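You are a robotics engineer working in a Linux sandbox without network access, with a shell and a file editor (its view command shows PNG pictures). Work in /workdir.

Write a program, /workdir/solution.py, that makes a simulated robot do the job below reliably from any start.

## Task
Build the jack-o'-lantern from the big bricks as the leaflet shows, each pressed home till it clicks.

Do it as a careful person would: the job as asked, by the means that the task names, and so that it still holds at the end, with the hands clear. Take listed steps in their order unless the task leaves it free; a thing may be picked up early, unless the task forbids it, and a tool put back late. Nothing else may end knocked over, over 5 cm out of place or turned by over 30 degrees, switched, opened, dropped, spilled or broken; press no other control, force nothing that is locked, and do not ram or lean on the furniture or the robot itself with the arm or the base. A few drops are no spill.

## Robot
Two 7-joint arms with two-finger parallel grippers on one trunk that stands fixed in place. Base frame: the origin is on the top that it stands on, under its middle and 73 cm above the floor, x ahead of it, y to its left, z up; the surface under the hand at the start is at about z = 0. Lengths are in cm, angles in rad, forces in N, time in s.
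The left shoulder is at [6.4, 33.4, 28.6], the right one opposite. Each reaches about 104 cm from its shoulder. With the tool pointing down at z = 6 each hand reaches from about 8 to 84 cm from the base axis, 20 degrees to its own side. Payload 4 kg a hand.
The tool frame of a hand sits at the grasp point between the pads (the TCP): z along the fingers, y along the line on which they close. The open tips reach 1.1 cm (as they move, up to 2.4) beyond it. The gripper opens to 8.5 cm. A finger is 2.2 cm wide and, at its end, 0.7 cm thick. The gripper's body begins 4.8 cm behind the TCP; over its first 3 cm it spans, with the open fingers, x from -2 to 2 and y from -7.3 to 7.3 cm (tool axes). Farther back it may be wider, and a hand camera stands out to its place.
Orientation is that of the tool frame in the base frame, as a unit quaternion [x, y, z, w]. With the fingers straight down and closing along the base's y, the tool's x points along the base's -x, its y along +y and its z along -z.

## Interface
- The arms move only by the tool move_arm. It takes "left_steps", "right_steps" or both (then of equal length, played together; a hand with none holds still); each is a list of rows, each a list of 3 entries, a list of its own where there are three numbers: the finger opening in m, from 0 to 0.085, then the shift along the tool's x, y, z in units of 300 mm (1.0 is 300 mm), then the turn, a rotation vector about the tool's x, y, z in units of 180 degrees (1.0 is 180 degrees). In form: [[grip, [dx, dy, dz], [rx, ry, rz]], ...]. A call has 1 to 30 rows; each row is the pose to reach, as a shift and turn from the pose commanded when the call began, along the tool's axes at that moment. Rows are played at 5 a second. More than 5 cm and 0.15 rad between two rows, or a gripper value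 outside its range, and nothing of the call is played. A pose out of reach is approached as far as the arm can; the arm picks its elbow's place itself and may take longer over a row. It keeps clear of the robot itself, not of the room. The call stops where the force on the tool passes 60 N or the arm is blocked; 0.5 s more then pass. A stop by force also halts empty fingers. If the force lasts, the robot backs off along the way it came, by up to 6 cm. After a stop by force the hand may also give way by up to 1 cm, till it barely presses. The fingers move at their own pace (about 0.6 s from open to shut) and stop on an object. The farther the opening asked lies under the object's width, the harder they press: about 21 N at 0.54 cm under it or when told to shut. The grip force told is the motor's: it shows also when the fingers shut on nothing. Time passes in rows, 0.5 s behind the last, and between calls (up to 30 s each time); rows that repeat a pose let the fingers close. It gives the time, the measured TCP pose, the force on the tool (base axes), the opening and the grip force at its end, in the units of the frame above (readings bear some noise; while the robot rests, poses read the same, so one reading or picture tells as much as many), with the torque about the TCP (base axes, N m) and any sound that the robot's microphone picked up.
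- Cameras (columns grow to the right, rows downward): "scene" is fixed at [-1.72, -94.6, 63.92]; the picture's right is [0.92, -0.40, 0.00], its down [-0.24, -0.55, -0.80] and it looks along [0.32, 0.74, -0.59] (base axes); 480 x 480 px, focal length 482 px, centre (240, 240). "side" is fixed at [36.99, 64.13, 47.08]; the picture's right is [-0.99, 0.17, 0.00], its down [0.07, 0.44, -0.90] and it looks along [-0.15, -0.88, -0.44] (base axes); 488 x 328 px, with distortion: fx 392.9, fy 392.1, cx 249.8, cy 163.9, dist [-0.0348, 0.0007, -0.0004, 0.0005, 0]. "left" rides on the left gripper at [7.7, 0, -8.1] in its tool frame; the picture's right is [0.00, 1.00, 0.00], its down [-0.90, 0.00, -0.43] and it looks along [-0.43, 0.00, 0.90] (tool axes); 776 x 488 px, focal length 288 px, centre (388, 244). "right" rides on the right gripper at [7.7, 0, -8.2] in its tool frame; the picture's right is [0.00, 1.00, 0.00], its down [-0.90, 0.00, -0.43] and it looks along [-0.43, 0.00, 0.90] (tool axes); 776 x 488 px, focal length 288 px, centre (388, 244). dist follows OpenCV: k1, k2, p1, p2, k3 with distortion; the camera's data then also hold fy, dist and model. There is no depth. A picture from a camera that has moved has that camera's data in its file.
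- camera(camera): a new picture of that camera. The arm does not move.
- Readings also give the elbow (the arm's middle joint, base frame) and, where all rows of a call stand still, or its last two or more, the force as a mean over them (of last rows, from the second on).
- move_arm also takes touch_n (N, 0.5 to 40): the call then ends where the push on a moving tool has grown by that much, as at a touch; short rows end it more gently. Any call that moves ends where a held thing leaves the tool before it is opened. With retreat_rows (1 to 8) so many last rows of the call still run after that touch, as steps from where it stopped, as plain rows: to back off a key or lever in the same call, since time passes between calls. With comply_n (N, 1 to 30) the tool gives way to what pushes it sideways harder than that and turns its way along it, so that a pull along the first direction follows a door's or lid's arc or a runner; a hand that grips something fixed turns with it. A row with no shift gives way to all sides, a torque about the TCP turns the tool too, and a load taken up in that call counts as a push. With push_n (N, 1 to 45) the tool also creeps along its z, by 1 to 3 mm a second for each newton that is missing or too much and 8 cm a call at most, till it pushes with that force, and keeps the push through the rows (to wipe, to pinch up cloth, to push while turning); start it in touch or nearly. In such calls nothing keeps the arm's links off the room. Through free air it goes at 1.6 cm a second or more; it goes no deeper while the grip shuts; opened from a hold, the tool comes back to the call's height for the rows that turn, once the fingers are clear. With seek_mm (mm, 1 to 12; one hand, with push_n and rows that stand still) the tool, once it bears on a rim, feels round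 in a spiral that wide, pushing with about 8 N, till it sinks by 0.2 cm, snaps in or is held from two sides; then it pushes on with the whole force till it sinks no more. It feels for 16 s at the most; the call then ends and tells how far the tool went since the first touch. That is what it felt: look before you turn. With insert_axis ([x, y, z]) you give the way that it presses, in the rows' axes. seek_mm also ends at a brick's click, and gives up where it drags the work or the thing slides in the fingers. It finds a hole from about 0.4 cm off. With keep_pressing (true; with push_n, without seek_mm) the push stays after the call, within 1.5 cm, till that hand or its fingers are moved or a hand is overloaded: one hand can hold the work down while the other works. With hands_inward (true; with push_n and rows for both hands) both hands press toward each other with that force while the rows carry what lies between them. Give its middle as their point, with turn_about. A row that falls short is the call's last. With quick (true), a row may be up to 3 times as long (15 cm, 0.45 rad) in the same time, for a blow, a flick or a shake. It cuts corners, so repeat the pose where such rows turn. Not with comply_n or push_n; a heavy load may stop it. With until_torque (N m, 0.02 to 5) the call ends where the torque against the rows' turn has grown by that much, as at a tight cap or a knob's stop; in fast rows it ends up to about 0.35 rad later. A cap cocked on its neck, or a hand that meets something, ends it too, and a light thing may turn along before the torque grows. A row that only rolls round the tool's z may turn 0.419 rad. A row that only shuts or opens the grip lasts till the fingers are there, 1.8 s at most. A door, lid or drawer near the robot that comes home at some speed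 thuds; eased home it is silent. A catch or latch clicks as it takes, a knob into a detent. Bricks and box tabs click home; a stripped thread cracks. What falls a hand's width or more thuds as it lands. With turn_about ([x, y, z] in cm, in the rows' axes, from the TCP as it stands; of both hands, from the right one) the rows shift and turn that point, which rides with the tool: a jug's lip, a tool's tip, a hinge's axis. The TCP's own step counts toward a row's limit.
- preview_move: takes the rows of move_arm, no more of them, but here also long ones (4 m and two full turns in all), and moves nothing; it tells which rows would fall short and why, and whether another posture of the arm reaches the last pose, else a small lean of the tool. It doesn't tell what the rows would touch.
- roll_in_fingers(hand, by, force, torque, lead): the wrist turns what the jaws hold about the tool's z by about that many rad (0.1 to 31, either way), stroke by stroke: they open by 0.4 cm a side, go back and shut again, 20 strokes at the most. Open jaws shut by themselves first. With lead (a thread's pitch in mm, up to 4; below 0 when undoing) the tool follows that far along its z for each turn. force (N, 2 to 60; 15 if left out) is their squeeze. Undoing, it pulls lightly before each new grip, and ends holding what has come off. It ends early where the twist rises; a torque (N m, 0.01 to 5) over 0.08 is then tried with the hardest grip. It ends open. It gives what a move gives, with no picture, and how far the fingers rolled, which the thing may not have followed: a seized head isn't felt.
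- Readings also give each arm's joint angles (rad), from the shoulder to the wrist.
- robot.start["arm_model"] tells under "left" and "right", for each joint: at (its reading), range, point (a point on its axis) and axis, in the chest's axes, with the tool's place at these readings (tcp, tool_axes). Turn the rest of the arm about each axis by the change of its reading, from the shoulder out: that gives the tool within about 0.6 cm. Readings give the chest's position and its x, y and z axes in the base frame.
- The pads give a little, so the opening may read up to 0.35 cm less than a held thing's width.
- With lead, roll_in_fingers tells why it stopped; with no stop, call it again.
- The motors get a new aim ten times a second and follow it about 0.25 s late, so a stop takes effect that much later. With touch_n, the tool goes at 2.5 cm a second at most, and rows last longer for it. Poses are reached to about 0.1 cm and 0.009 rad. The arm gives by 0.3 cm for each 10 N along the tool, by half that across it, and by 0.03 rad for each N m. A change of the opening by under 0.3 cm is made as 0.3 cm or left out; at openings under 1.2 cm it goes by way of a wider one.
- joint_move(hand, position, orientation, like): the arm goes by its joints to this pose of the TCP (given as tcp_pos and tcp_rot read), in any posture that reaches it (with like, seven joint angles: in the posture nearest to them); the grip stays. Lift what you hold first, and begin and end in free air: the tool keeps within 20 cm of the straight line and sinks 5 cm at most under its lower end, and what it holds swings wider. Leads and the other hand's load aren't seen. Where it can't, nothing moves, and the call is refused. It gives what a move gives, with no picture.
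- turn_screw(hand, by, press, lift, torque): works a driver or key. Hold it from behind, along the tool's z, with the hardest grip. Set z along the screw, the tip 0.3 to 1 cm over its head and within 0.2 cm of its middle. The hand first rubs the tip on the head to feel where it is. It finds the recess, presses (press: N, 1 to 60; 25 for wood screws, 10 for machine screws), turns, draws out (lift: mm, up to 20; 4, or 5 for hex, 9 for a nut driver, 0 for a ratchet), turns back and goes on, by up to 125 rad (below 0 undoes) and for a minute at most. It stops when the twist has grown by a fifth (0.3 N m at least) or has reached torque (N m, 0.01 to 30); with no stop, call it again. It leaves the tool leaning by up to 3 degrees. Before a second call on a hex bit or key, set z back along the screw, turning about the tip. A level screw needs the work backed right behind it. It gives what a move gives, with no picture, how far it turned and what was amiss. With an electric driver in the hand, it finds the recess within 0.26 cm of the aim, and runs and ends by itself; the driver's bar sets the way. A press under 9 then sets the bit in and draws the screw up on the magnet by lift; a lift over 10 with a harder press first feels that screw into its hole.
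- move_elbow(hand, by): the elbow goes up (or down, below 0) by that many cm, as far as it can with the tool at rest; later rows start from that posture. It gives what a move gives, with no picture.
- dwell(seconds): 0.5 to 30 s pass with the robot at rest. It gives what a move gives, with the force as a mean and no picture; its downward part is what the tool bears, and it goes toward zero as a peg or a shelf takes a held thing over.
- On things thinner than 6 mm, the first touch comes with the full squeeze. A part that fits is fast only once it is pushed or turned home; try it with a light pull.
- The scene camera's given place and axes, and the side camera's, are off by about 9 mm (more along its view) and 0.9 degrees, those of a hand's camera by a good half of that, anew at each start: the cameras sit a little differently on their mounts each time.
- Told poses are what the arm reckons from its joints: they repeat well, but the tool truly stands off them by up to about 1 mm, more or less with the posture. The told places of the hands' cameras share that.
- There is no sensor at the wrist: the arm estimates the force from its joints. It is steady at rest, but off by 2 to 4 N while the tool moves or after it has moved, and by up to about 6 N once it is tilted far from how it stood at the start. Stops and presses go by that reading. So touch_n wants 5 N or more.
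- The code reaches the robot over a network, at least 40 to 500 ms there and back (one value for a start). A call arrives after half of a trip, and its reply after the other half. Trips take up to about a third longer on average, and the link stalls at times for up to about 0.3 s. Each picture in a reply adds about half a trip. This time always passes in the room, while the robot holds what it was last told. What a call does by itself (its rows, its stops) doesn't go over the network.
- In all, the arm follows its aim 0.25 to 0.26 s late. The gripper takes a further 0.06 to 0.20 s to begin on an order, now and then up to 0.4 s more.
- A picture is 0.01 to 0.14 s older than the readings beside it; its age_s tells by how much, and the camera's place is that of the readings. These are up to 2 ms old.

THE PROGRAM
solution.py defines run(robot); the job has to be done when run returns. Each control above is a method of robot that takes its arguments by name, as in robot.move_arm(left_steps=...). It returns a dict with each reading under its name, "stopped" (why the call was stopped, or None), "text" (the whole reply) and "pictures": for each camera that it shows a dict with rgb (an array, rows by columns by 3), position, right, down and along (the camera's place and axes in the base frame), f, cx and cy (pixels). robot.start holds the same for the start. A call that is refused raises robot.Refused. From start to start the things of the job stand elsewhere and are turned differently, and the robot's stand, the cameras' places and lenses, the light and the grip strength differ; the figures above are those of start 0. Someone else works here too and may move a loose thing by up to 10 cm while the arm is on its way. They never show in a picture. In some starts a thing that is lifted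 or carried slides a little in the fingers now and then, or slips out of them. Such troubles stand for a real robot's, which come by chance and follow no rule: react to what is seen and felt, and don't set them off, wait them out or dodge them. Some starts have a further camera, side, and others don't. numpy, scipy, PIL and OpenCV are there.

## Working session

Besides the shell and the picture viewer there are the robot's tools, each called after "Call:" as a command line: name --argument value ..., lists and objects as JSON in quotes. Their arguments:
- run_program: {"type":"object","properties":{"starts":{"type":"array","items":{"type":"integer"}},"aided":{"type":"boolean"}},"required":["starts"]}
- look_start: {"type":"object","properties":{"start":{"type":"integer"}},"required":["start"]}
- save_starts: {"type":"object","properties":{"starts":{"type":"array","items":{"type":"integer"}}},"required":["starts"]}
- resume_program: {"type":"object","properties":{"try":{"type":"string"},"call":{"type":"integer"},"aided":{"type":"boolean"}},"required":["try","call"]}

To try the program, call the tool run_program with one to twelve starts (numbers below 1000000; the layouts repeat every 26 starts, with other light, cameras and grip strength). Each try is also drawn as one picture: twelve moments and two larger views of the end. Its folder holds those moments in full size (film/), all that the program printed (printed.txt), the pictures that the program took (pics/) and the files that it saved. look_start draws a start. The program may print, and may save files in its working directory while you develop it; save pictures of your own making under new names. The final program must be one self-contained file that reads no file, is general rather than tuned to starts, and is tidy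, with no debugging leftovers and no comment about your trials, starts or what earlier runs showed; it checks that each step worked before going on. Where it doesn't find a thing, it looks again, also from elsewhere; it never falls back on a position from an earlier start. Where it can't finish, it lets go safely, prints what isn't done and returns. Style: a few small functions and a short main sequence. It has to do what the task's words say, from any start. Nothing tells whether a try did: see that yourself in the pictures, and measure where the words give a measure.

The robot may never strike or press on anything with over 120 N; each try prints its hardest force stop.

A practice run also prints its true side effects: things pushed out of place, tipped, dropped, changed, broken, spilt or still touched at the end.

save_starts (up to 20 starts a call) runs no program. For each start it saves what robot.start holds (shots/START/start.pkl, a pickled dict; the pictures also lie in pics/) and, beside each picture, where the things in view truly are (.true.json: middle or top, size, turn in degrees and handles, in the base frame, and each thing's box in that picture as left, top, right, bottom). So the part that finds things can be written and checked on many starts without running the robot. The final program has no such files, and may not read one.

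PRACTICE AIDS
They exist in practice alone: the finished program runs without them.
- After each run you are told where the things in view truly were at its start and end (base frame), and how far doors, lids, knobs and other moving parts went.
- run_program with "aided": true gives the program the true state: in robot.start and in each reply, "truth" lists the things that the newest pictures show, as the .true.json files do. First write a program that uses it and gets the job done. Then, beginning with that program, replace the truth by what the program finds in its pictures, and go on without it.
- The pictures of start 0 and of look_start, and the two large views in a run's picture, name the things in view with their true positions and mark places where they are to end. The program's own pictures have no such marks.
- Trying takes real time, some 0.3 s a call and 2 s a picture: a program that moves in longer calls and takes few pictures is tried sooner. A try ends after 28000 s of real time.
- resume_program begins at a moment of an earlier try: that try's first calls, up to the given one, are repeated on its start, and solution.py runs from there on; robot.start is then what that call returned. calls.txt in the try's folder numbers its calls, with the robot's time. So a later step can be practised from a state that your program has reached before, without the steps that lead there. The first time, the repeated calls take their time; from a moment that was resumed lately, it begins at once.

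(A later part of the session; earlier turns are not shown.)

```bash
cd /workdir && cat src/c_arm.py
```

```text
# ---------------------------------------------------------------- hands and arms

UPPER_ARM, FOREARM, HAND = 42.1, 31.4, 31.0
DOWN = pose(turn=(180, 0, 0))
WIDE, SPARE, APPROACH = 8.5, 1.1, 5.5
MARGINS = np.array([0.1, 0.1, 0.2, 0.2, 0.4, 0.4, 0.5, 0.5, 0.5, 0.8, 0.8])


class Blocked(Exception):
    """A move or a step did not go as planned; the job may go on in another way."""


class Stuck(Exception):
    """The job cannot go on."""


def tip_depth(opening):
    """How far the fingertips reach beyond the TCP."""
    return np.interp(opening, (0, 2, 3.2, 4.6, 5.7, 7, WIDE), (2.42, 2.42, 2.34, 2.14, 1.9, 1.58, 1.1))


def hand_boxes(opening):
    """Boxes (low corner, high corner) round the hand: tips, fingers and links in pairs, then palm, wrist, camera."""
    y, tip = opening / 2, tip_depth(opening)
    pairs = [(1.1, y + 0.8, tip - 1.2, tip), (1.2, y + 1.8, tip - 4, tip - 1.2),
             (2, y + 3.2, tip - 6, tip - 4), (2, 5.3 + y / 2, -8.5, tip - 6)]
    boxes = [((-x, min(s * y, s * out), back), (x, max(s * y, s * out), front))
             for x, out, back, front in pairs for s in (-1, 1)]
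    return np.array(boxes + [((-2, -4.7, -8.5), (2, 4.7, -4.8)), ((-5.6, -4.7, -35), (4.7, 4.7, -8)),
                             ((0, -3.5, -18), (9.7, 3.5, -8))])


def box_planes(box):
    return np.column_stack([np.vstack([-np.eye(3), np.eye(3)]), np.concatenate([box[0], -box[1]])])


def box_corners(boxes):
    return np.array([list(itertools.product(*zip(*box))) for box in boxes])


def gaps(tcp, boxes, points):
    """The distance from each of the hand's boxes to the nearest point."""
    local = moved(inv(tcp), points[norm(points[:, :2] - tcp[:2, 3], axis=1) < 32])
    outside = np.maximum(boxes[:, :1] - local, local - boxes[:, 1:]).clip(0)
    return norm(outside, axis=2).min(1, initial=99)


def tool_at(xyz, yaw, tilt=(0, 0, 0)):
    """The tool pointing down with its camera toward yaw, then tilted."""
    return pose(xyz, tilt) @ pose(turn=(0, 0, yaw)) @ DOWN


def yaw_and_tilt(tcp):
    axis = np.cross(tcp[:3, 2], (0, 0, 1))
    tilt = axis / max(norm(axis), 1e-9) * (180 - lean_of(tcp))
    return heading((pose(turn=-tilt) @ tcp)[:3, 0]), tilt


def raised(T, height):
    return pose((0, 0, height)) @ T


def backed(tcp, distance):
    return tcp @ pose((0, 0, -distance))


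class Arm:
    def __init__(self, robot, side):
        self.robot, self.side, self.sign = robot, side, 1 if side == "left" else -1
        self.shoulder = np.add(robot.start["chest position"], robot.start["arm_model"][side]["point"][1])
        self.posts = [np.zeros(2)] + [np.array(model["point"][0][:2]) for model in robot.start["arm_model"].values()]
        self.mount = np.eye(4)
        self.grip = WIDE
        self.load = None
        self.read(robot.start)

    def read(self, reply):
        turn = Rotation.from_quat(reply[f"{self.side}_tcp_rot"]).as_rotvec(degrees=True)
        self.tcp = pose(reply[f"{self.side}_tcp_pos"], turn)
        self.opening = reply[f"{self.side}_gripper_width"]
        self.wrist_roll = -self.sign * np.degrees(reply[f"{self.side}_joint angles"][6])
        return reply

    def rows(self, path):
        back = inv(self.tcp)
        return [[self.grip / 100, list(twist[:3] / 30), list(twist[3:] / 180)]
                for twist in (twist_of(back @ T) for T in path)]

    def play(self, path, **options):
        return self.read(self.robot.move_arm(**{f"{self.side}_steps": self.rows(path)}, **options))

    def steps(self, path, stride=4.5):
        """The path in steps that are short enough for one row each."""
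        out = []
        for a, b in zip([self.tcp, *path], path):
            shift, turn = b[:3, 3] - a[:3, 3], turn_of(b @ inv(a))
            count = int(max(norm(shift) / stride, norm(turn) / 8)) + 1
            for part in np.arange(1, count + 1) / count:
                out.append(pose(turn=turn * part) @ a)
                out[-1][:3, 3] = a[:3, 3] + shift * part
        return out

    def follow(self, path, stride=4.5):
        """Moves along a path through free air."""
        steps = self.steps(path, stride)
        while steps:
            chunk = list(itertools.takewhile(lambda T: norm(turn_of(inv(self.tcp) @ T)) < 170, steps[:28]))
            reply = self.play(chunk)
            steps = steps[len(chunk):]
            off = twist_of(inv(self.tcp) @ chunk[-1])
            if reply["stopped"] or norm(off[:3]) > 1 or norm(off[3:]) > 3:
                raise Blocked(f"the {self.side} hand did not get through: {reply['stopped'] or 'out of reach'}")

    def feel(self, goal, force=5):
        """Moves slowly to the goal; tells whether a touch ended the move."""
        return bool(self.play(self.steps([goal], 0.25), touch_n=force)["stopped"])

    def jaws(self, opening):
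        self.grip = float(np.clip(opening, 0, WIDE))
        self.play([self.tcp])

    def reaches(self, path):
        steps = self.steps(path)
        picks = np.linspace(len(steps) - 1, 0, min(len(steps), 30)).round().astype(int)[::-1]
        reply = self.robot.preview_move(**{f"{self.side}_steps": self.rows([steps[k] for k in picks])})
        return "fall short" not in reply["text"]

    def boxes(self):
        """The boxes round the hand and round what it holds."""
        if self.load is None:
            return hand_boxes(self.opening)
        outline = moved(self.load.pose, self.load.shape.outline)
        return np.array([*hand_boxes(self.opening), (outline.min(0), outline.max(0))])

    def look(self):
        blockers = [(box_planes(box), self.tcp) for box in hand_boxes(self.opening)[:-2]]
        return View(self.robot.camera(camera=self.side)["pictures"][self.side], self.mount, blockers)

    def span(self, tcp):
        """From the shoulder to the wrist."""
        return backed(tcp, HAND)[:3, 3] - self.shoulder

    def strain(self, tcp):
        """0 for an easy posture, up to about 1 near the joints' limits, infinite beyond them."""
        span, z = self.span(tcp), tcp[:3, 2]
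        length = norm(span)
        if not 26.5 < length < 72.3:
            return np.inf
        up = np.array([0, 0, 1]) - span * span[2] / length ** 2
        out = (UPPER_ARM ** 2 - FOREARM ** 2 + length ** 2) / (2 * length)
        forearm = (span * (1 - out / length) - up / norm(up) * np.sqrt(UPPER_ARM ** 2 - out ** 2)) / FOREARM
        bend = np.degrees(np.arccos(forearm @ z))
        outward = forearm - z * (forearm @ z)
        roll = abs(heading(outward @ tcp[:3, :2]))
        if not 10 < bend < 110 or roll > 160 or np.cross(span, (0, 0, 1)) @ np.cross(z, forearm) < 0:
            return np.inf
        return max(0, (32 - length) / 6, (length - 67) / 5, (26 - bend) / 16, (bend - 95) / 15, (roll - 125) / 35)

    def sweep(self, goal):
        """Poses from here to the goal that turn the way the wrist can and swing wide of the robot's posts."""
        ends = []
        for tcp, roll in ((self.tcp, self.wrist_roll), (goal, 0)):
            yaw, tilt = yaw_and_tilt(tcp)
            near = heading(self.span(tcp)) + roll
            ends.append(np.array([*tcp[:3, 3], *tilt, near + wrapped(yaw - near)]))
        change = ends[1] - ends[0]
        count = int(max(norm(change[:3]) / 3.5, norm(change[3:]) / 7.5)) + 1
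        path = [tool_at(state[:3], state[6], state[3:6]) for state in np.linspace(*ends, count + 1)]
        for post, back, radius in [(post, 8, 20) for post in self.posts] + [(self.shoulder[:2], HAND, 31)]:
            offsets = [backed(tcp, back)[:2, 3] - post for tcp in path]
            for k, offset in enumerate(offsets):
                least = min(radius, norm(offsets[0]) + 2 * k, norm(offsets[-1]) + 2 * (count - k))
                path[k][:2, 3] += offset * max(0, least / norm(offset) - 1)
        return path
```

```bash
cd /workdir && cat src/d_room.py
```

```text
# ---------------------------------------------------------------- finding things

Sighting = namedtuple("Sighting", "body quality")
Guess = namedtuple("Guess", "score body odds leeway")
MAP_LEVEL, MAP_CELL = 1.5, 0.12
UPRIGHT, UPSIDE_DOWN, HALF_TURN = np.eye(4), DOWN, pose(turn=(0, 0, 180))
ON_END, ON_OTHER_END, ON_SIDE, ON_OTHER_SIDE = (pose(turn=t) for t in ((0, -90, 0), (0, 90, 0), (90, 0, 0), (-90, 0, 0)))


def find_mat(views):
    """The low and the high corner of the largest grey rectangle on the wooden table."""
    xs, ys = np.arange(6, 64, 0.25), np.arange(-90, 90, 0.25)
    cells = lattice(xs, ys, [MAT_TOP])
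    votes, weights = np.full(len(cells), -0.001), np.full(len(cells), 0.01)
    for view in views:
        warm, light = view.warm, view.light
        use = np.flatnonzero(view.shows(cells))
        u, v = view.project(cells[use]).round().astype(int).T
        weight = (view.eye[2] / norm(cells[use] - view.eye, axis=1)) ** 6
        votes[use] += weight * np.select([(abs(warm - 0.1) > 0.25) | (light < -1), warm < 0.1], [-0.2, 1], -1.5)[v, u]
        weights[use] += weight
    sums = np.cumsum((votes / weights).reshape(len(xs), -1), axis=0)
    best = (0,)
    for near, far in itertools.combinations(range(len(xs)), 2):
        along = np.cumsum(sums[far] - sums[near])
        gain = along - np.minimum.accumulate(along)
        end = gain.argmax()
        best = max(best, (gain[end], near, along[:end + 1].argmin(), far, end))
    if best[0] < 10000:
        raise Stuck("the mat was not found")
    return np.array([(xs[best[1]], ys[best[2]]), (xs[best[3]], ys[best[4]])]) + [[-0.15], [0.4]]


def silhouette(view, body):
    return cv2.convexHull(view.project(moved(body.pose, body.shape.outline)).astype(np.float32))[:, 0]


def painted(size, polygon, grow=0):
    mask = cv2.fillConvexPoly(np.zeros(size, np.uint8), (polygon * 8).round().astype(np.int32), 1, shift=3)
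    return cv2.dilate(mask, np.ones((2 * grow + 1,) * 2)) > 0


def largest_blob(mask):
    _, labels, stats, _ = cv2.connectedComponentsWithStats(mask.astype(np.uint8))
    return labels == stats[1:, cv2.CC_STAT_AREA].argmax() + 1


def rests(shape):
    """The different faces that a part can lie on."""
    if shape is BASE:
        return [UPRIGHT]
    return [UPRIGHT, UPSIDE_DOWN, ON_END, ON_SIDE, ON_OTHER_SIDE][:{4: 3, 2: 4, 1: 5}[shape.turns]]


def resting(shape, turn, xy, level):
    """The part in this orientation with its middle over xy and its lowest point at this level."""
    low = moved(turn, shape.outline - shape.middle)[:, 2].min()
    return Body(shape, pose((*xy, level - low)) @ turn @ pose(-shape.middle))


def best_cover(view, votes, origin, shape, rest, level, slant):
    """Turns and shifts a resting part until its silhouette covers the most votes on a map of the level MAP_LEVEL."""
    start = origin + np.array(votes.shape[::-1]) * MAP_CELL / 2
    best = 0, None
    for yaw in np.arange(0, 360 / shape.turns if abs(rest[2, 2]) > 0.5 else 360, min(12, 30 / norm(shape.half))):
        body = resting(shape, slant @ pose(turn=(0, 0, yaw)) @ rest, start, level)
        outline = view.on_level(silhouette(view, body), MAP_LEVEL)[:, :2] / MAP_CELL
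        corner = outline.min(0)
        size = np.ceil(outline.max(0) - corner).astype(int)[::-1] + 1
        if (size <= votes.shape).all():
            stencil = painted(size, outline - corner).astype(np.float32)
            _, cover, _, place = cv2.minMaxLoc(cv2.matchTemplate(votes, stencil, cv2.TM_CCORR))
            if cover > best[0]:
                best = cover, Body(shape, pose((*(origin + (place - corner) * MAP_CELL), 0)) @ body.pose)
    return best


def hole_votes(view, body):
    """Counts the part's stud holes that show as dark spots, less those that don't."""
    shape, at = body
    if not shape.studs or shape.colour == "black" or moved(inv(at), view.eye)[2] < 0.4 * norm(view.eye - at[:3, 3]):
        return 0
    studs = np.array(shape.studs)
    studs = studs[view.shows(moved(at, studs))]
    spots = studs[:, None] + 0.42 * np.vstack([np.zeros(3), AROUND])
    light = np.log(view.sample(view.project(moved(at, spots))).sum(2) + 12) if len(studs) else np.zeros((0, 2))
    return np.clip((light[:, 1:].mean(1) - light[:, 0]) / 0.12 - 1, -1, 1).sum()


def leeway_on_ground(body, leaning):
    """How far a resting part's pose may be off, in its own axes."""
    height, tilt = (0.5, 3) if body.shape is BASE else (0.12, 4) if leaning else (0.05, 0.3)
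    axes = np.abs(body.pose[:3, :3].T).round()
    return np.concatenate([axes @ (1, 1, height), axes @ (tilt, tilt, 15)]).clip(0.05)


def overlap(a, b):
    """Whether two sightings contradict each other."""
    if BASE in (a.shape, b.shape):
        return a.shape is b.shape
    return any((abs(moved(inv(one.pose), middle_of(other)) - one.shape.middle) < one.shape.extent + 0.55).all()
               for one, other in ((a, b), (b, a)))


class Room:
    """What is known of the mat, the loose parts, the base plate and what has been built on it."""

    def __init__(self, views, posts):
        self.mat = (_, low), (far, high) = find_mat(views)
        self.sightings, self.built = [], []
        self.bearing = np.array([0, -1, 0])
        leaflet = np.array([(0, -22, 0), (12, 22, 32)]), pose((far + 0.5, (low + high) / 2, 0), (0, 20, 0))
        bracket = np.array([(-8, -3.5, 7), (8.2, 3.5, 50)]), np.eye(4)
        self.fixtures = [leaflet, bracket] + [(np.array([(-5, -2.1, 0), (5, 2.1, 45)]), pose((*post, 0), (0, 0, yaw)))
                                              for post in posts for yaw in (0, 45, 90, 135)]
        self.leaflet = moved(leaflet[1], lattice([0], np.arange(-22, 23), np.arange(30)))
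        rings = [(*(post + 5 * np.array([np.cos(t), np.sin(t)])), z)
                 for post in posts for t in np.arange(24) * np.pi / 12 for z in range(45)]
        self.posts = np.vstack([rings, lattice([8.2], np.arange(-3, 4), np.arange(7, 13))])

    def parts(self, *shapes):
        return [body for body, _ in self.sightings if body.shape in (shapes or KINDS)]

    def site(self):
        return next((body.pose for body in self.parts(BASE)), None)

    def group(self, shape=BASE):
        return [Body(shape, np.eye(4)), *(self.built if shape is BASE else [])]

    def structure(self):
        return [] if self.site() is None else placed(self.group(), self.site())

    def forget(self, body):
        self.sightings = [old for old in self.sightings if not overlap(old.body, body)]

    def note(self, body, quality):
        """Takes a sighting over unless a much better one contradicts it."""
        if all(quality > 0.7 * old.quality for old in self.sightings if overlap(old.body, body)):
            self.forget(body)
            self.sightings.append(Sighting(body, quality))
            if body.shape is BASE:
                self.bearing = body.pose[:3, 0]

    def inside_mat(self, xy):
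        """How far points are inside the mat's edge; negative outside."""
        return np.minimum(xy - self.mat[0], self.mat[1] - xy).min(-1)

    def above_ground(self, points):
        return points[..., 2] - np.where(self.inside_mat(points[..., :2]) > -0.15, MAT_TOP, 0)

    def plausible(self, body):
        """Whether a part could rest like this: not sunk into the mat, not hanging in the air, not part of the plate."""
        outline, middle = moved(body.pose, body.shape.outline), middle_of(body)
        if body.shape is LEAF and self.over_plate(middle[:2]):
            return False
        sunk = np.minimum(self.inside_mat(outline[:, :2]), MAT_TOP - outline[:, 2]).max() > 0.35
        return body.shape is BASE or not sunk and (outline[:, 2].min() < 0.5 or self.inside_mat(middle[:2]) > -0.5)

    def over_plate(self, xy):
        return any((abs(moved(inv(at), np.append(xy, 1))[:2]) < BASE.half).all() for _, at in self.parts(BASE))

    def supports(self, xy, shape):
        """The level and the slant of each way in which a part may be supported there."""
        depth, radius = self.inside_mat(xy), norm(shape.half)
        out = [(level, UPRIGHT) for level, may in ((MAT_TOP, depth > -1.5), (0, depth < 0)) if may]
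        if -radius - 1 < depth < 1.5:
            edge = np.concatenate([xy - self.mat[0], self.mat[1] - xy]).argmin()
            axis = np.array([(0, -1, 0), (1, 0, 0), (0, 1, 0), (-1, 0, 0)][edge])
            out += [(0, pose(turn=axis * slope / radius)) for slope in (32, 52)]
        if shape is not BASE and self.over_plate(xy):
            out.append((MAT_TOP + PLATE + STUD_HEIGHT, UPRIGHT))
        return out

    def judged(self, view):
        """The pixels that show the table near the mat, from steeply enough above."""
        rows, cols = view.rgb.shape[:2]
        grid = np.stack(np.meshgrid(np.arange(2, cols, 4), np.arange(2, rows, 4)), -1)
        points = view.on_level(grid.reshape(-1, 2), MAT_TOP)
        good = (self.inside_mat(points[:, :2]) > -16) & (norm(points - view.eye, axis=1) < 1.7 * view.eye[2])
        good[good] = view.shows(points[good], 0, [(box_planes(box), at) for box, at in self.fixtures])
        small = good.reshape(grid.shape[:2]).astype(np.uint8)
        return cv2.resize(small, (cols, rows), interpolation=cv2.INTER_NEAREST) > 0

    def guesses(self, view, votes, blob, shapes):
        """The kinds of part and ways of resting whose silhouettes explain a blob best."""
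        spots = view.on_level(np.argwhere(blob)[:, ::-1], MAP_LEVEL)[:, :2]
        low, high = spots.min(0) - 1.5, spots.max(0) + 1.5
        xs, ys = np.meshgrid(*(np.arange(a, b, MAP_CELL) for a, b in zip(low, high)))
        pixels = view.project(np.dstack([xs, ys, np.full_like(xs, MAP_LEVEL)])).astype(np.float32)
        vote_map, out = cv2.remap(votes, pixels, None, cv2.INTER_LINEAR), []
        for shape in shapes:
            for (level, slant), rest in itertools.product(self.supports((low + high) / 2, shape), rests(shape)):
                cover, body = best_cover(view, vote_map, low, shape, rest, level, slant)
                odds = (1 if rest is UPRIGHT else 0.85) * (1 if slant is UPRIGHT else 0.95)
                if body:
                    out.append(Guess(cover * odds, body, odds, leeway_on_ground(body, slant is not UPRIGHT)))
        return sorted(out, key=lambda guess: -guess.score)[:10]

    def identify(self, view, votes, blob, shapes):
        """The part that explains a blob best, with the share of its edges that were found."""
        best = 0, None, 0
        for _, (shape, at), odds, leeway in self.guesses(view, votes, blob, shapes):
            scale = view.scale_at(at[:3, 3])
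            if shape is BASE and at[:3, 0] @ self.bearing < 0:
                at = at @ HALF_TURN
            result = fit(self.group(shape), at, [view], leeway)
            body = Body(shape, result.pose)
            cover = votes[painted(votes.shape, silhouette(view, body))].sum() / scale ** 2
            score = odds * (cover + 0.04 * (result.found - result.missing) + hole_votes(view, body))
            if score > best[0] and self.plausible(body):
                best = score, body, result.share
        return best[1:]

    def sight(self, view, mask, usable, kinds, focus=None):
        """Explains the blobs of one colour, largest first: yields each part with the quality of its sighting."""
        seen = usable.copy()
        while (mask & usable).any():
            blob = largest_blob(mask & usable)
            if blob.sum() < 2.5 * (view.f / view.eye[2]) ** 2:
                return
            if focus is not None and norm(view.on_level(np.argwhere(blob)[:, ::-1], MAP_LEVEL) - focus, axis=1).min() > 11:
                mask = mask & ~blob
                continue
            colour = "brown" if np.median(view.warm[blob]) > 0.33 else "black"
            shapes = [shape for shape in kinds if shape.colour == colour] or kinds
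            body, share = self.identify(view, (usable * (2 * mask - 1)).astype(np.float32), blob, shapes)
            if body:
                outline = silhouette(view, body)
                wider = outline + 0.35 * (outline - outline.mean(0))
                patch, surround = painted(mask.shape, outline, 2), painted(mask.shape, wider)
                shown = min(1, (surround & seen).sum() / cv2.contourArea(wider))
                fringe = (mask & usable & surround & ~patch).sum() / (1 + (surround & ~patch).sum())
                if DEBUG is not None: DEBUG.append((body,share,shown,fringe,np.median(view.warm[blob]),hole_votes(view,body))) #dbg
                if share > 0.55 and shown > (0.5 if body.shape is BASE else 0.92) and fringe < 0.4:
                    yield body, view.scale_at(body.pose[:3, 3]) * share * shown ** 4
                if fringe < 0.4 and (patch & blob).any():
                    blob = patch
                    usable &= ~(patch & (body.shape is not BASE))
            mask = mask & ~blob

    def recognise(self, view, body):
        """Notes a part again if its edges are where they were, whatever glare has done to its colour."""
        result = fit(self.group(body.shape), body.pose, [view], leeway_on_ground(body, 3 < lean_of(body.pose) % 90 < 87))
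        if result.share > 0.65 and result.found > 20 and not any(overlap(body, old.body) for old in self.sightings):
            self.note(Body(body.shape, result.pose), view.scale_at(body.pose[:3, 3]) * result.share / 2)

    def update(self, view, focus=None, shapes=(BASE, *KINDS)):
        """Finds the parts in a picture, and forgets those that are plainly no longer where they were."""
        usable = self.judged(view)
        for colours, mask in view.colour_masks().items():
            kinds = [shape for shape in shapes if shape.colour in colours]
            if not kinds:
                continue
            for body in self.parts(*kinds):
                patch = painted(mask.shape, silhouette(view, body)) & usable
                if patch.sum() > 0.7 * cv2.contourArea(silhouette(view, body)) and mask[patch].mean() < 0.15:
                    self.forget(body)
                    self.recognise(view, body)
            for body, quality in self.sight(view, mask, usable, kinds, focus):
                self.note(body, quality)
            for body in self.structure()[1:]:
                usable &= ~painted(mask.shape, silhouette(view, body), 4)


def camera_mount(room, views):
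    """How the camera truly sits on the hand, from pictures of the base plate that were taken from different sides."""
    sights = [(view, plate.pose) for view in views
              for plate, _ in room.sight(view, view.colour_masks()["green",], room.judged(view), [BASE])]
    if len(sights) < 3:
        return None
    corners = BASE.outline[:8]
    level = MAT_TOP if np.median([lean_of(plate) for _, plate in sights]) < 2.5 else 0

    def errors(x):
        mount, true = pose(x[:3], x[3:6]), moved(sights[0][1] @ pose(x[6:9], x[9:]), corners)
        offsets = [view.project(moved(view.pose @ inv(view.told @ mount), true)) - view.project(moved(plate, corners))
                   for view, plate in sights]
        return np.concatenate([np.ravel(offsets), x[:6] / 0.5, [(true[:, 2].min() - level) / 0.02]])

    solution = least_squares(errors, np.zeros(12), loss="soft_l1")
    print('mount', solution.x[:6].round(2), len(sights), 'rms', solution.fun[:-7].std().round(2), 'level', solution.fun[-1].round(1)) #dbg
    return pose(solution.x[:3], solution.x[3:6])
DEBUG=None #dbg
```

```bash
cd /workdir && cat src/e_plan.py && cat src/f_job.py && cat exp.py
```

```text
# ---------------------------------------------------------------- planning

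Plan = namedtuple("Plan", "cost arm part tcp width hold goal")
Obstacles = namedtuple("Obstacles", "loose solid")


def obstacles(room, apart=None):
    """Points on the loose parts, which may be brushed, and on everything that may not."""
    loose = [body for body in room.parts() if body is not apart]
    return Obstacles(edge_points(loose), np.vstack([edge_points(room.structure()), room.leaflet, room.posts]))


def pose_cost(arm, room, tcp, openings, things):
    """How awkward it is to come in to this pose along the tool's axis; infinite if it can't be done."""
    cost = max(arm.strain(tcp), arm.strain(backed(tcp, APPROACH)))
    for opening in openings if cost < np.inf else ():
        boxes = hand_boxes(opening)
        corners = moved(tcp, box_corners(boxes))
        loose = gaps(tcp, boxes, things.loose)
        solid = np.minimum(gaps(tcp, boxes, things.solid), gaps(backed(tcp, APPROACH), boxes, things.solid))
        if (room.above_ground(corners).min(1) < MARGINS / 2).any() or (solid < MARGINS).any() or (loose < 0.05).any():
            return np.inf
        off_end = np.maximum(room.mat[0, 1] - corners[..., 1], corners[..., 1] - room.mat[1, 1])[corners[..., 2] < 13]
        cost += (0.6 - loose).clip(0).max() * 2 + (2 - solid[2:]).clip(0).max() / 4 + off_end.max(initial=3) / 10 - 0.3
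    return cost


def travel_cost(arm, tcp):
    away = twist_of(inv(arm.tcp) @ tcp)
    return norm(away[:3]) / 150 + norm(away[3:]) / 600 + 0.15 * min(1, norm(away[:3]) / 10 + norm(away[3:]) / 30)


def building_holds(seat):
    """Tool poses, in the part's frame, that leave the fingers clear of the neighbours and press over the support."""
    shape, outward = seat.shape, np.sign(seat.pose[0, 3] * seat.pose[0, 0])
    overhanging = shape is ORANGE_2 and outward
    best = 0.45 * outward * (shape is ORANGE_1) - 0.45 * outward * overhanging - 0.3 * (shape is SLOPE)
    slides = [0, -0.8, 0.8] if shape.half[0] > 2 else [0]
    height = (0.65 if shape.height == BRICK else 0.1) + tip_depth(2 * shape.half[1])
    return [(abs(slide), tool_at((best + slide, 0, height), yaw)) for slide in slides for yaw in (0, 180)]


def building_plans(arms, room, seat, parts):
    """The ways to take one of these parts straight from where it lies to its seat."""
    at_seat = Obstacles(edge_points(room.parts()), np.vstack([room.leaflet, room.posts]))
    width = 2 * seat.shape.half[1]
    for part in parts:
        things = obstacles(room, part)
        for arm, (cost, hold) in itertools.product(arms, building_holds(seat)) if lean_of(part.pose) < 30 else ():
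            goal = room.site() @ seat.pose @ hold
            cost += pose_cost(arm, room, goal, [width + SPARE], at_seat)
            for turn in np.arange(0, 360, 360 / seat.shape.turns) if cost < np.inf else ():
                tcp = part.pose @ pose(turn=(0, 0, turn)) @ hold
                total = cost + pose_cost(arm, room, tcp, [width + SPARE, width], things) + travel_cost(arm, tcp)
                if total < np.inf:
                    yield Plan(total, arm, part, tcp, width, inv(hold), None)


def flips_needed(shape, T):
    """How many quarter turns in the fingers it takes to stand a part upright."""
    x, y, z = T[2, :3]
    return 0 if z > 0.7 else 2 if z < -0.7 or shape is SLOPE and abs(y) > 0.7 else 1


def off_ground(room, tcp, width):
    """The pose, raised as far as the fingertips need."""
    tips = moved(tcp, box_corners(hand_boxes(width)[:2]))
    return raised(tcp, max(0, 0.13 - room.above_ground(tips).min()))


def moving_holds(room, part):
    """Grips at any slant on a part that lies in any way: cost, tool pose and width, the best first."""
    shape, at = part
    inside = moved(at, shape.middle + shape.extent * lattice(*[np.linspace(-0.9, 0.9, 9)] * 3))
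    holds = []
    for axis, sign in itertools.product((1, 2) if shape is SLOPE else (1, 0, 2), (1, -1)):
        across, studs = sign * at[:3, axis], STUD_HEIGHT * (axis == 2 and bool(shape.studs))
        if abs(across[2]) > 0.5:
            continue
        width = 2 * shape.extent[axis] + studs
        middle = moved(at, shape.middle + (-0.4 * (shape is SLOPE), 0, studs / 2))
        level = tool_at(middle, heading(across) + 90) @ pose(turn=(-np.degrees(np.arcsin(across[2])), 0, 0))
        for pitch, roll, slide in itertools.product((0, 15, -15, 30, -30, 40, -40, 50, -50, 60, -60), (0, 15, -15), (0, 0.7, -0.7)):
            tcp = level @ pose((slide, 0, 0), (0, pitch, 0))
            tcp = off_ground(room, backed(tcp, tip_depth(width) - 0.35), width)
            local = moved(inv(tcp), inside)
            area = ((abs(local[:, 0]) < 1.1) & (local[:, 2] < tip_depth(width))).mean() * 8 * shape.extent.prod() / width
            if area > 0.25:
                cost = (pitch / 60) ** 2 + abs(roll) / 15 + abs(slide) / 7 + 0.3 / area + width / 10 + (axis == 2)
                holds.append((cost, tcp, roll, width))
    return sorted(holds, key=lambda hold: hold[0])


def free_spots(room, part, keep_clear):
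    """Places on the mat with room for the fingers round a part, the nearest and roomiest first."""
    (near, low), (far, high) = room.mat
    spots = lattice(np.arange(near + 4, far - 6, 2), np.arange(low + 5, high - 5, 2))
    taken = np.vstack([obstacles(room, part).loose, edge_points(room.structure()), keep_clear])
    space = cKDTree(taken[:, :2]).query(spots)[0] - norm(part.shape.half)
    cost = norm(spots - middle_of(part)[:2], axis=1) / 30 + (4 - space).clip(0) / 2
    return [spots[k] for k in np.argsort(cost) if space[k] > 1.5]


def setting_down(arms, arm, room, part, hold, width, spots):
    """A tool pose that leaves a held part where it is easier to take, with its cost; None if there is none."""
    things, seat = obstacles(room, part), next(seat for seat in SEATS[len(room.built):] + SEATS if seat.shape is part.shape)
    builders = [other for other in arms if any(other.strain(room.site() @ seat.pose @ T) < 1 for _, T in building_holds(seat))]
    spots = [xy for xy in spots if any(32 < norm(xy - other.shoulder[:2]) < 64 for other in builders or arms)]
    ways = [rest for rest in (UPRIGHT, ON_END, ON_OTHER_END, ON_SIDE, ON_OTHER_SIDE)
            if (rest @ inv(hold))[2, 2] < -0.48 and abs((rest @ inv(hold))[2, 1]) < 0.3
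            and flips_needed(part.shape, rest) <= flips_needed(part.shape, part.pose)]
    for rest in sorted(ways, key=lambda rest: flips_needed(part.shape, rest)):
        for xy in [xy for xy in spots if norm(xy - arm.shoulder[:2]) < 75][:40]:
            bodies = [resting(part.shape, pose(turn=(0, 0, yaw)) @ rest, xy, MAT_TOP) for yaw in range(0, 360, 30)]
            goals = [off_ground(room, body.pose @ inv(hold), width) for body in bodies]
            for goal in sorted(goals, key=lambda T: arm.strain(T) + travel_cost(arm, T))[:4]:
                cost = pose_cost(arm, room, goal, [width + SPARE], things)
                if cost < 1:
                    return cost + 3 * flips_needed(part.shape, rest), goal
    return None


def moving_plans(arms, room, part, keep_clear):
    """A few ways to take a part and put it down somewhere better."""
    things, spots = obstacles(room, part), free_spots(room, part, keep_clear)
    grips = []
    for (cost, aligned, roll, width), arm in itertools.product(moving_holds(room, part), arms):
        tcp = off_ground(room, aligned @ pose((0, 0, 2)) @ pose(turn=(roll, 0, 0)) @ pose((0, 0, -2)), width)
        cost += pose_cost(arm, room, tcp, [width + SPARE, width], things) + travel_cost(arm, tcp)
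        if cost < np.inf:
            grips.append(Plan(cost, arm, part, tcp, width, inv(aligned) @ part.pose, None))
    left = flips_needed(part.shape, part.pose)
    plans = []
    for plan in sorted(grips, key=lambda plan: plan.cost):
        end = setting_down(arms, plan.arm, room, part, plan.hold, plan.width, spots)
        if end:
            plans.append(plan._replace(cost=plan.cost + end[0], goal=end[1]))
        if sum(plan.cost < 3 * max(left, 1) + 1 for plan in plans) >= 3:
            break
    return plans


def viewpoints(arm, room, point, distances):
    """Tool poses from which the camera has the point in the open part of its picture."""
    things = obstacles(room)
    for yaw, pitch, roll, distance in itertools.product(range(0, 360, 30), (0, -20, 20, -40), (0, -20, 20), distances):
        tcp = tool_at(point, yaw) @ pose(turn=(roll, pitch, 0)) @ pose((-3.5, 0, -distance))
        if arm.strain(tcp) < 0.6 and gaps(tcp, hand_boxes(WIDE), np.vstack(things)).min() > 3:
            eye = moved(tcp, np.array([7.7, 0, -8]))
            if eye[2] - point[2] > 0.75 * norm(eye - point):
                yield tcp


def most_different(poses, first, count):
    chosen = [first]
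    for _ in range(min(count, len(poses))):
        chosen.append(max(poses, key=lambda T: min(norm(twist_of(inv(other) @ T) * (2, 2, 2, 1, 1, 0.5)) for other in chosen)))
    return chosen[1:]


def route(arm, room, goal):
    """A path to the goal that is raised wherever the hand, or what it holds, would come near anything."""
    things, boxes = obstacles(room), arm.boxes()
    points = np.vstack([things.loose, edge_points(room.structure()), room.leaflet])

    def lift_for(tcp):
        for lift in np.arange(0, 30):
            at = raised(tcp, lift)
            if gaps(at, boxes, points).min() > 1.5 and moved(at, box_corners(boxes))[..., 2].min() > MAT_TOP + 1.5:
                return lift
        return 0

    path = arm.sweep(goal)
    lifts = [lift_for(tcp) for tcp in path]
    lifts = [max(lifts[max(0, k - 1):k + 2]) for k in range(len(path))]
    return [raised(tcp, lift) for tcp, lift in zip(path, lifts)] + [goal]


# ---------------------------------------------------------------- the job

class Job:
    def __init__(self, robot):
        self.arms = [Arm(robot, side) for side in ("left", "right")]
        self.room = None

    def move(self, arm, goal):
        arm.follow(route(arm, self.room, goal) if self.room else arm.sweep(goal))

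    def park(self, arm):
        goal = tool_at((20, 68 * arm.sign, 28), 60 * arm.sign)
        if norm(arm.tcp[:3, 3] - goal[:3, 3]) > 3:
            self.move(arm, goal)

    def go(self, arm, goal):
        """Takes one hand to a pose, with the other one out of its way."""
        self.park(self.arms[arm.side == "left"])
        self.move(arm, goal)

    def overview(self):
        views = []
        for arm in self.arms:
            arm.grip = WIDE
            for y in (62, 44, 26, 8):
                self.go(arm, tool_at((32, y * arm.sign, 24), 90 * arm.sign))
                views.append(arm.look())
        return views

    def calibrate(self, arm):
        room, views, plates = self.room, [], []
        places = list(viewpoints(arm, room, room.site()[:3, 3], (13, 20)))
        for tcp in sorted(most_different(places, arm.tcp, 6), key=lambda T: wrapped(yaw_and_tilt(T)[0] - heading(arm.span(T)))):
            self.go(arm, tcp)
            view = arm.look()
            for plate, _ in room.sight(view, view.colour_masks()["green",], room.judged(view, None), [BASE]):
                views.append(view)
                plates.append(plate.pose)
        if len(views) >= 3:
            arm.mount = camera_mount(views, plates)

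    def get_ready(self):
        for arm in self.arms:
            arm.follow([raised(arm.tcp, 34 - arm.tcp[2, 3])])
            arm.follow(arm.sweep(tool_at((26, 60 * arm.sign, 34), 60 * arm.sign)))
        views = self.overview()
        self.room = Room(views, self.arms[0].posts)
        for view in views:
            self.room.update(view, shapes=[BASE])
        for arm in self.arms[::-1]:
            self.calibrate(arm)
        for view, arm in zip(views, np.repeat(self.arms, len(views) // 2)):
            view.remount(arm.mount)
        self.room = Room(views, self.arms[0].posts)
        for view in views:
            self.room.update(view)


def run(robot):
    job = Job(robot)
    job.get_ready()
    room = job.room
    from collections import Counter
    have, want = Counter(b.shape.name for b in room.parts()), Counter(b.shape.name for b in SEATS)
    print('extra', dict(have - want), 'missing', dict(want - have))
    import pickle
    pickle.dump([a.mount for a in job.arms], open('mounts.pkl', 'wb'))
    log = []
    for part in sorted(room.parts(), key=lambda b: b.pose[1, 3]):
        seat = next(s for s in SEATS if s.shape is part.shape)
        plans = sorted(building_plans(job.arms, room, seat, [part]), key=lambda p: p.cost)
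        if not plans:
            print('noplan', part.shape.name, middle_of(part).round(1), round(lean_of(part.pose)), end='; ')
            continue
        p = plans[0]
        p.arm.grip = p.width + SPARE
        try:
            job.go(p.arm, backed(p.tcp, APPROACH))
            p.arm.look()
            log.append((p.arm.side, p.arm.tcp, p.arm.opening, part.shape.name, part.pose))
        except Blocked as e:
            print(part.shape.name, middle_of(part).round(1), e)
    pickle.dump(log, open('looks.pkl', 'wb'))
```

```bash
cd /workdir && cat dv.py off.py t10.py t12.py mont.py; ls runs; ls runs/009*; ls start0/pics
```

```text
import json,glob,pickle,os,sys
from PIL import Image
for f in sorted(glob.glob('/workdir/src/[a-f]_*.py')): exec(compile(open(f).read(),f,'exec'))
def loadpic(f):
    p=json.load(open(f[:-4]+'.json')); p['rgb']=np.array(Image.open(f).convert('RGB')); return p
def draw(view,bodies,im=None,sc=3,col=(0,255,255),solids=None):
    if im is None: im=cv2.resize((255*(view.rgb/255)**0.75).astype(np.uint8),None,fx=sc,fy=sc,interpolation=cv2.INTER_CUBIC)
    P=edge_points(bodies)
    if len(P):
        m=view.shows(P,solids=[(s.planes,T) for s,T in bodies])
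        for u,v in (view.project(P[m])+0.5)*sc-0.5: cv2.circle(im,(int(u*16),int(v*16)),16*(1 if sc>1.5 else 0),col,-1,cv2.LINE_AA,4)
    return im
def crop(im,view,X,r,sc=3):
    u,v=((view.project(np.array(X,float))+0.5)*sc).astype(int); r=int(r*sc)
    return cv2.copyMakeBorder(im,r,r,r,r,0)[max(v,0):v+2*r,max(u,0):u+2*r]
import dv
from dv import *
class Fake:
    def __init__(s,k): s.start=pickle.load(open(f'shots/{k}/start.pkl','rb'))
SH={s.name:s for s in [BASE,*KINDS]}
def desc(b): 
    m=middle_of(b); return f"{b.shape.name} {m.round(1)} yaw {heading(b.pose[:3,0]):.0f} lean {lean_of(b.pose):.0f}"
def load(s,f=None):
    M,mat,S=pickle.load(open(f or f'tmp/room{s}.pkl','rb'))
    job=Job(Fake(s%26)); old=dv.find_mat; dv.find_mat=lambda v:mat; job.room=Room([],job.arms[0].posts); dv.find_mat=old
    job.room.sightings=[Sighting(Body(SH[n],P),q) for n,P,q in S]
    return job
def why(arm,room,tcp,op,things):
    if max(arm.strain(tcp),arm.strain(backed(tcp,APPROACH)))==np.inf: return f'strain{norm(arm.span(tcp)):.0f}'
    boxes=hand_boxes(op); c=moved(tcp,box_corners(boxes))
    if (room.above_ground(c).min(1)<MARGINS/2).any(): return 'ground'
    if (gaps(tcp,boxes,things.solid)<MARGINS).any(): return 'solid'
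    if (gaps(tcp,boxes,things.loose)<0.05).any(): return 'loose'
    return 'ok'
if __name__=='__main__':
  for s in map(int,sys.argv[1:]):
    job=load(s); room=job.room; print('==',s)
    for part in room.parts():
        seat=next(x for x in SEATS if x.shape is part.shape)
        if not list(building_plans(job.arms,room,seat,[part])):
            th=obstacles(room,part)
            print(desc(part),[sorted({why(a,room,part.pose@pose(turn=(0,0,t))@h,4.3,th) for c,h in building_holds(seat) for t in np.arange(0,360,360/part.shape.turns)}) for a in job.arms])
import dv
from t7 import *
from collections import Counter
def setup(d,n=8,m=6):
    fs=[f for f in sorted(glob.glob(f'{d}/pics/*.png')) if '/000_' not in f]
    V=[mkview(f) for f in fs[:n+2*m]]; room=Room(V[:n],posts); M={}
    for v in V[:n]: room.update(v,shapes=[BASE])
    for side in('left','right'):
        for _ in range(2):
            M[side]=camera_mount(room,[v for v in V[n:] if side in v.name])
            for v in V:
                if side in v.name: v.remount(M[side])
    return fs,V,M
def report(b,T):
    t=min(T,key=lambda t:norm(np.array(t['centre'][:2])-middle_of(b)[:2]))
    c=moved(b.pose,np.array([0,0,(b.shape.height+.45)/2])); e=c-np.array(t['centre'])
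    return t,e
NAME={'orange 2x1':'orange one-by-two brick','orange 2x2':'orange two-by-two brick','orange 2x3':'orange two-by-three brick','orange 2x4':'orange two-by-four brick','black 2x2':'black two-by-two brick','black 2x4':'black two-by-four brick','yellow 2x2':'yellow two-by-two brick','orange slope':'orange two-by-two sloped brick','base plate':'green base plate'}
if __name__=='__main__':
  for s in map(int,sys.argv[1:]):
    d=f'runs/009_start{s}'; fs,V,M=setup(d); T=truth(s)
    room=Room(V[:8],posts); t0=time.time()
    ST=[]
    def stat(v):
        for x in dv.DEBUG:
            t,e=report(x[0],T)
            if x[2]>0.92 and x[0].shape is not BASE: ST.append((x[0].shape.name,lean_of(x[0].pose)>45,x[1],x[3],x[5],v.name[-14:],middle_of(x[0]).round(1), 'ok' if norm(e)<0.5 and NAME.get(x[0].shape.name)==t['name'] else 'BAD' if norm(e[:2])<2 else '?'))
    for v in V[:8]: dv.DEBUG=[]; room.update(v); stat(v)
    have, want = Counter(b.shape.name for b in room.parts()), Counter(b.shape.name for b in SEATS)
    print('==',s,room.mat.ravel(),'extra', dict(have - want), 'missing', dict(want - have),round(time.time()-t0))
    def check(b,tag):
        t,e=report(b,T)
        if norm(e[:2])<2 and (NAME.get(b.shape.name)!=t['name'] or norm(e)>0.3 or abs(lean_of(b.pose)-t['tilt'])>4): print(tag,desc(b),'|',t['name'],e.round(2),t['yaw'],t['tilt'])
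        return norm(e) if norm(e[:2])<2 else np.nan
    E=[check(b,'survey') for b,q in room.sightings]; print('survey err',np.nanmedian(E).round(2))
    looks=pickle.load(open(glob.glob(d+'/**/looks.pkl',recursive=True)[0],'rb')); E=[]
    for f,(side,tcp,op,name,P) in zip(fs[20:],looks):
        v=mkview(f,M[side],op); r2=Room.__new__(Room); r2.__dict__=dict(room.__dict__); r2.sightings=[x for x in room.sightings if x.body.shape is BASE]
        dv.DEBUG=[]; r2.update(v,P[:3,3]); stat(v)
        near=[b for b in r2.parts() if norm(middle_of(b)[:2]-P[:2,3])<2]
        if not near: print('not found',f,name,[(x[0].shape.name,*np.round(x[1:4],2)) for x in dv.DEBUG if norm(x[0].pose[:2,3]-P[:2,3])<3])
        for b in r2.parts(): e=check(b,f[-14:]+(' T' if any(b is n for n in near) else '')); E.append(e)
    print('close err',np.nanpercentile(E,[50,90]).round(2))
    pickle.dump((M,room.mat,[(b.shape.name,b.pose,q) for b,q in room.sightings]),open(f'tmp/room{s}.pkl','wb'))
    for x in ST:
        if x[1] or x[2]-x[3]<0.6 or x[-1]=='BAD' or x[4]<0: print('  ',x[0],x[1],*np.round(x[2:5],2),*x[5:])
from off import *
import time
for s in map(int,sys.argv[1:]):
    job=load(s); room=job.room; print('==',s)
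    wall=moved(room.site(),lattice(np.arange(-11,11.1),(-6,0,6),[0]))
    for part in room.parts():
        seat=next(x for x in SEATS if x.shape is part.shape)
        if not list(building_plans(job.arms,room,seat,[part])):
            t=time.time(); P=sorted(moving_plans(job.arms,room,part,wall),key=lambda p:p.cost)
            if P:
                p=P[0]; print(desc(part),'|',p.arm.side,f'c{p.cost:.1f} w{p.width:.1f} tilt {180-lean_of(p.tcp):.0f}',(p.goal@p.hold)[:3,3].round(1),f'{lean_of(p.goal@p.hold):.0f}',f'{time.time()-t:.1f}s')
            else: print(desc(part),'NONE',f'{time.time()-t:.1f}s')
import sys,glob
from PIL import Image,ImageDraw
out=sys.argv[1]; cols=int(sys.argv[2]); sc=float(sys.argv[3]); fs=sys.argv[4:]
ims=[Image.open(f).convert('RGB') for f in fs]
w=int(max(i.width for i in ims)*sc); h=int(max(i.height for i in ims)*sc)
W=Image.new('RGB',(w*cols,h*((len(ims)+cols-1)//cols)))
for k,(im,f) in enumerate(zip(ims,fs)):
    im=im.resize((int(im.width*sc),int(im.height*sc)),Image.LANCZOS); ImageDraw.Draw(im).text((3,3),'/'.join(f.split('/')[-3:]).replace('/pics',''),fill=(255,255,0)); W.paste(im,(w*(k%cols),h*(k//cols)))
W.save(out)
003_start0
004_start14
004_start3
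005_start0
006_start0
007_start0
008_start0
008_start13
008_start14
008_start15
008_start20
008_start22
008_start3
008_start8
009_start0
009_start13
009_start22
009_start3
runs/009_start0:
calls.txt
film
film.png
looks.pkl
mounts.pkl
pics
printed.txt
solution.py

runs/009_start13:
calls.txt
film
film.png
looks.pkl
mounts.pkl
pics
printed.txt
solution.py

runs/009_start22:
calls.txt
film
film.png
looks.pkl
mounts.pkl
pics
printed.txt
solution.py

runs/009_start3:
calls.txt
film
film.png
looks.pkl
mounts.pkl
pics
printed.txt
solution.py
000_left.json
000_left.png
000_right.json
000_right.png
000_scene.json
000_scene.png
000_side.json
000_side.png
```

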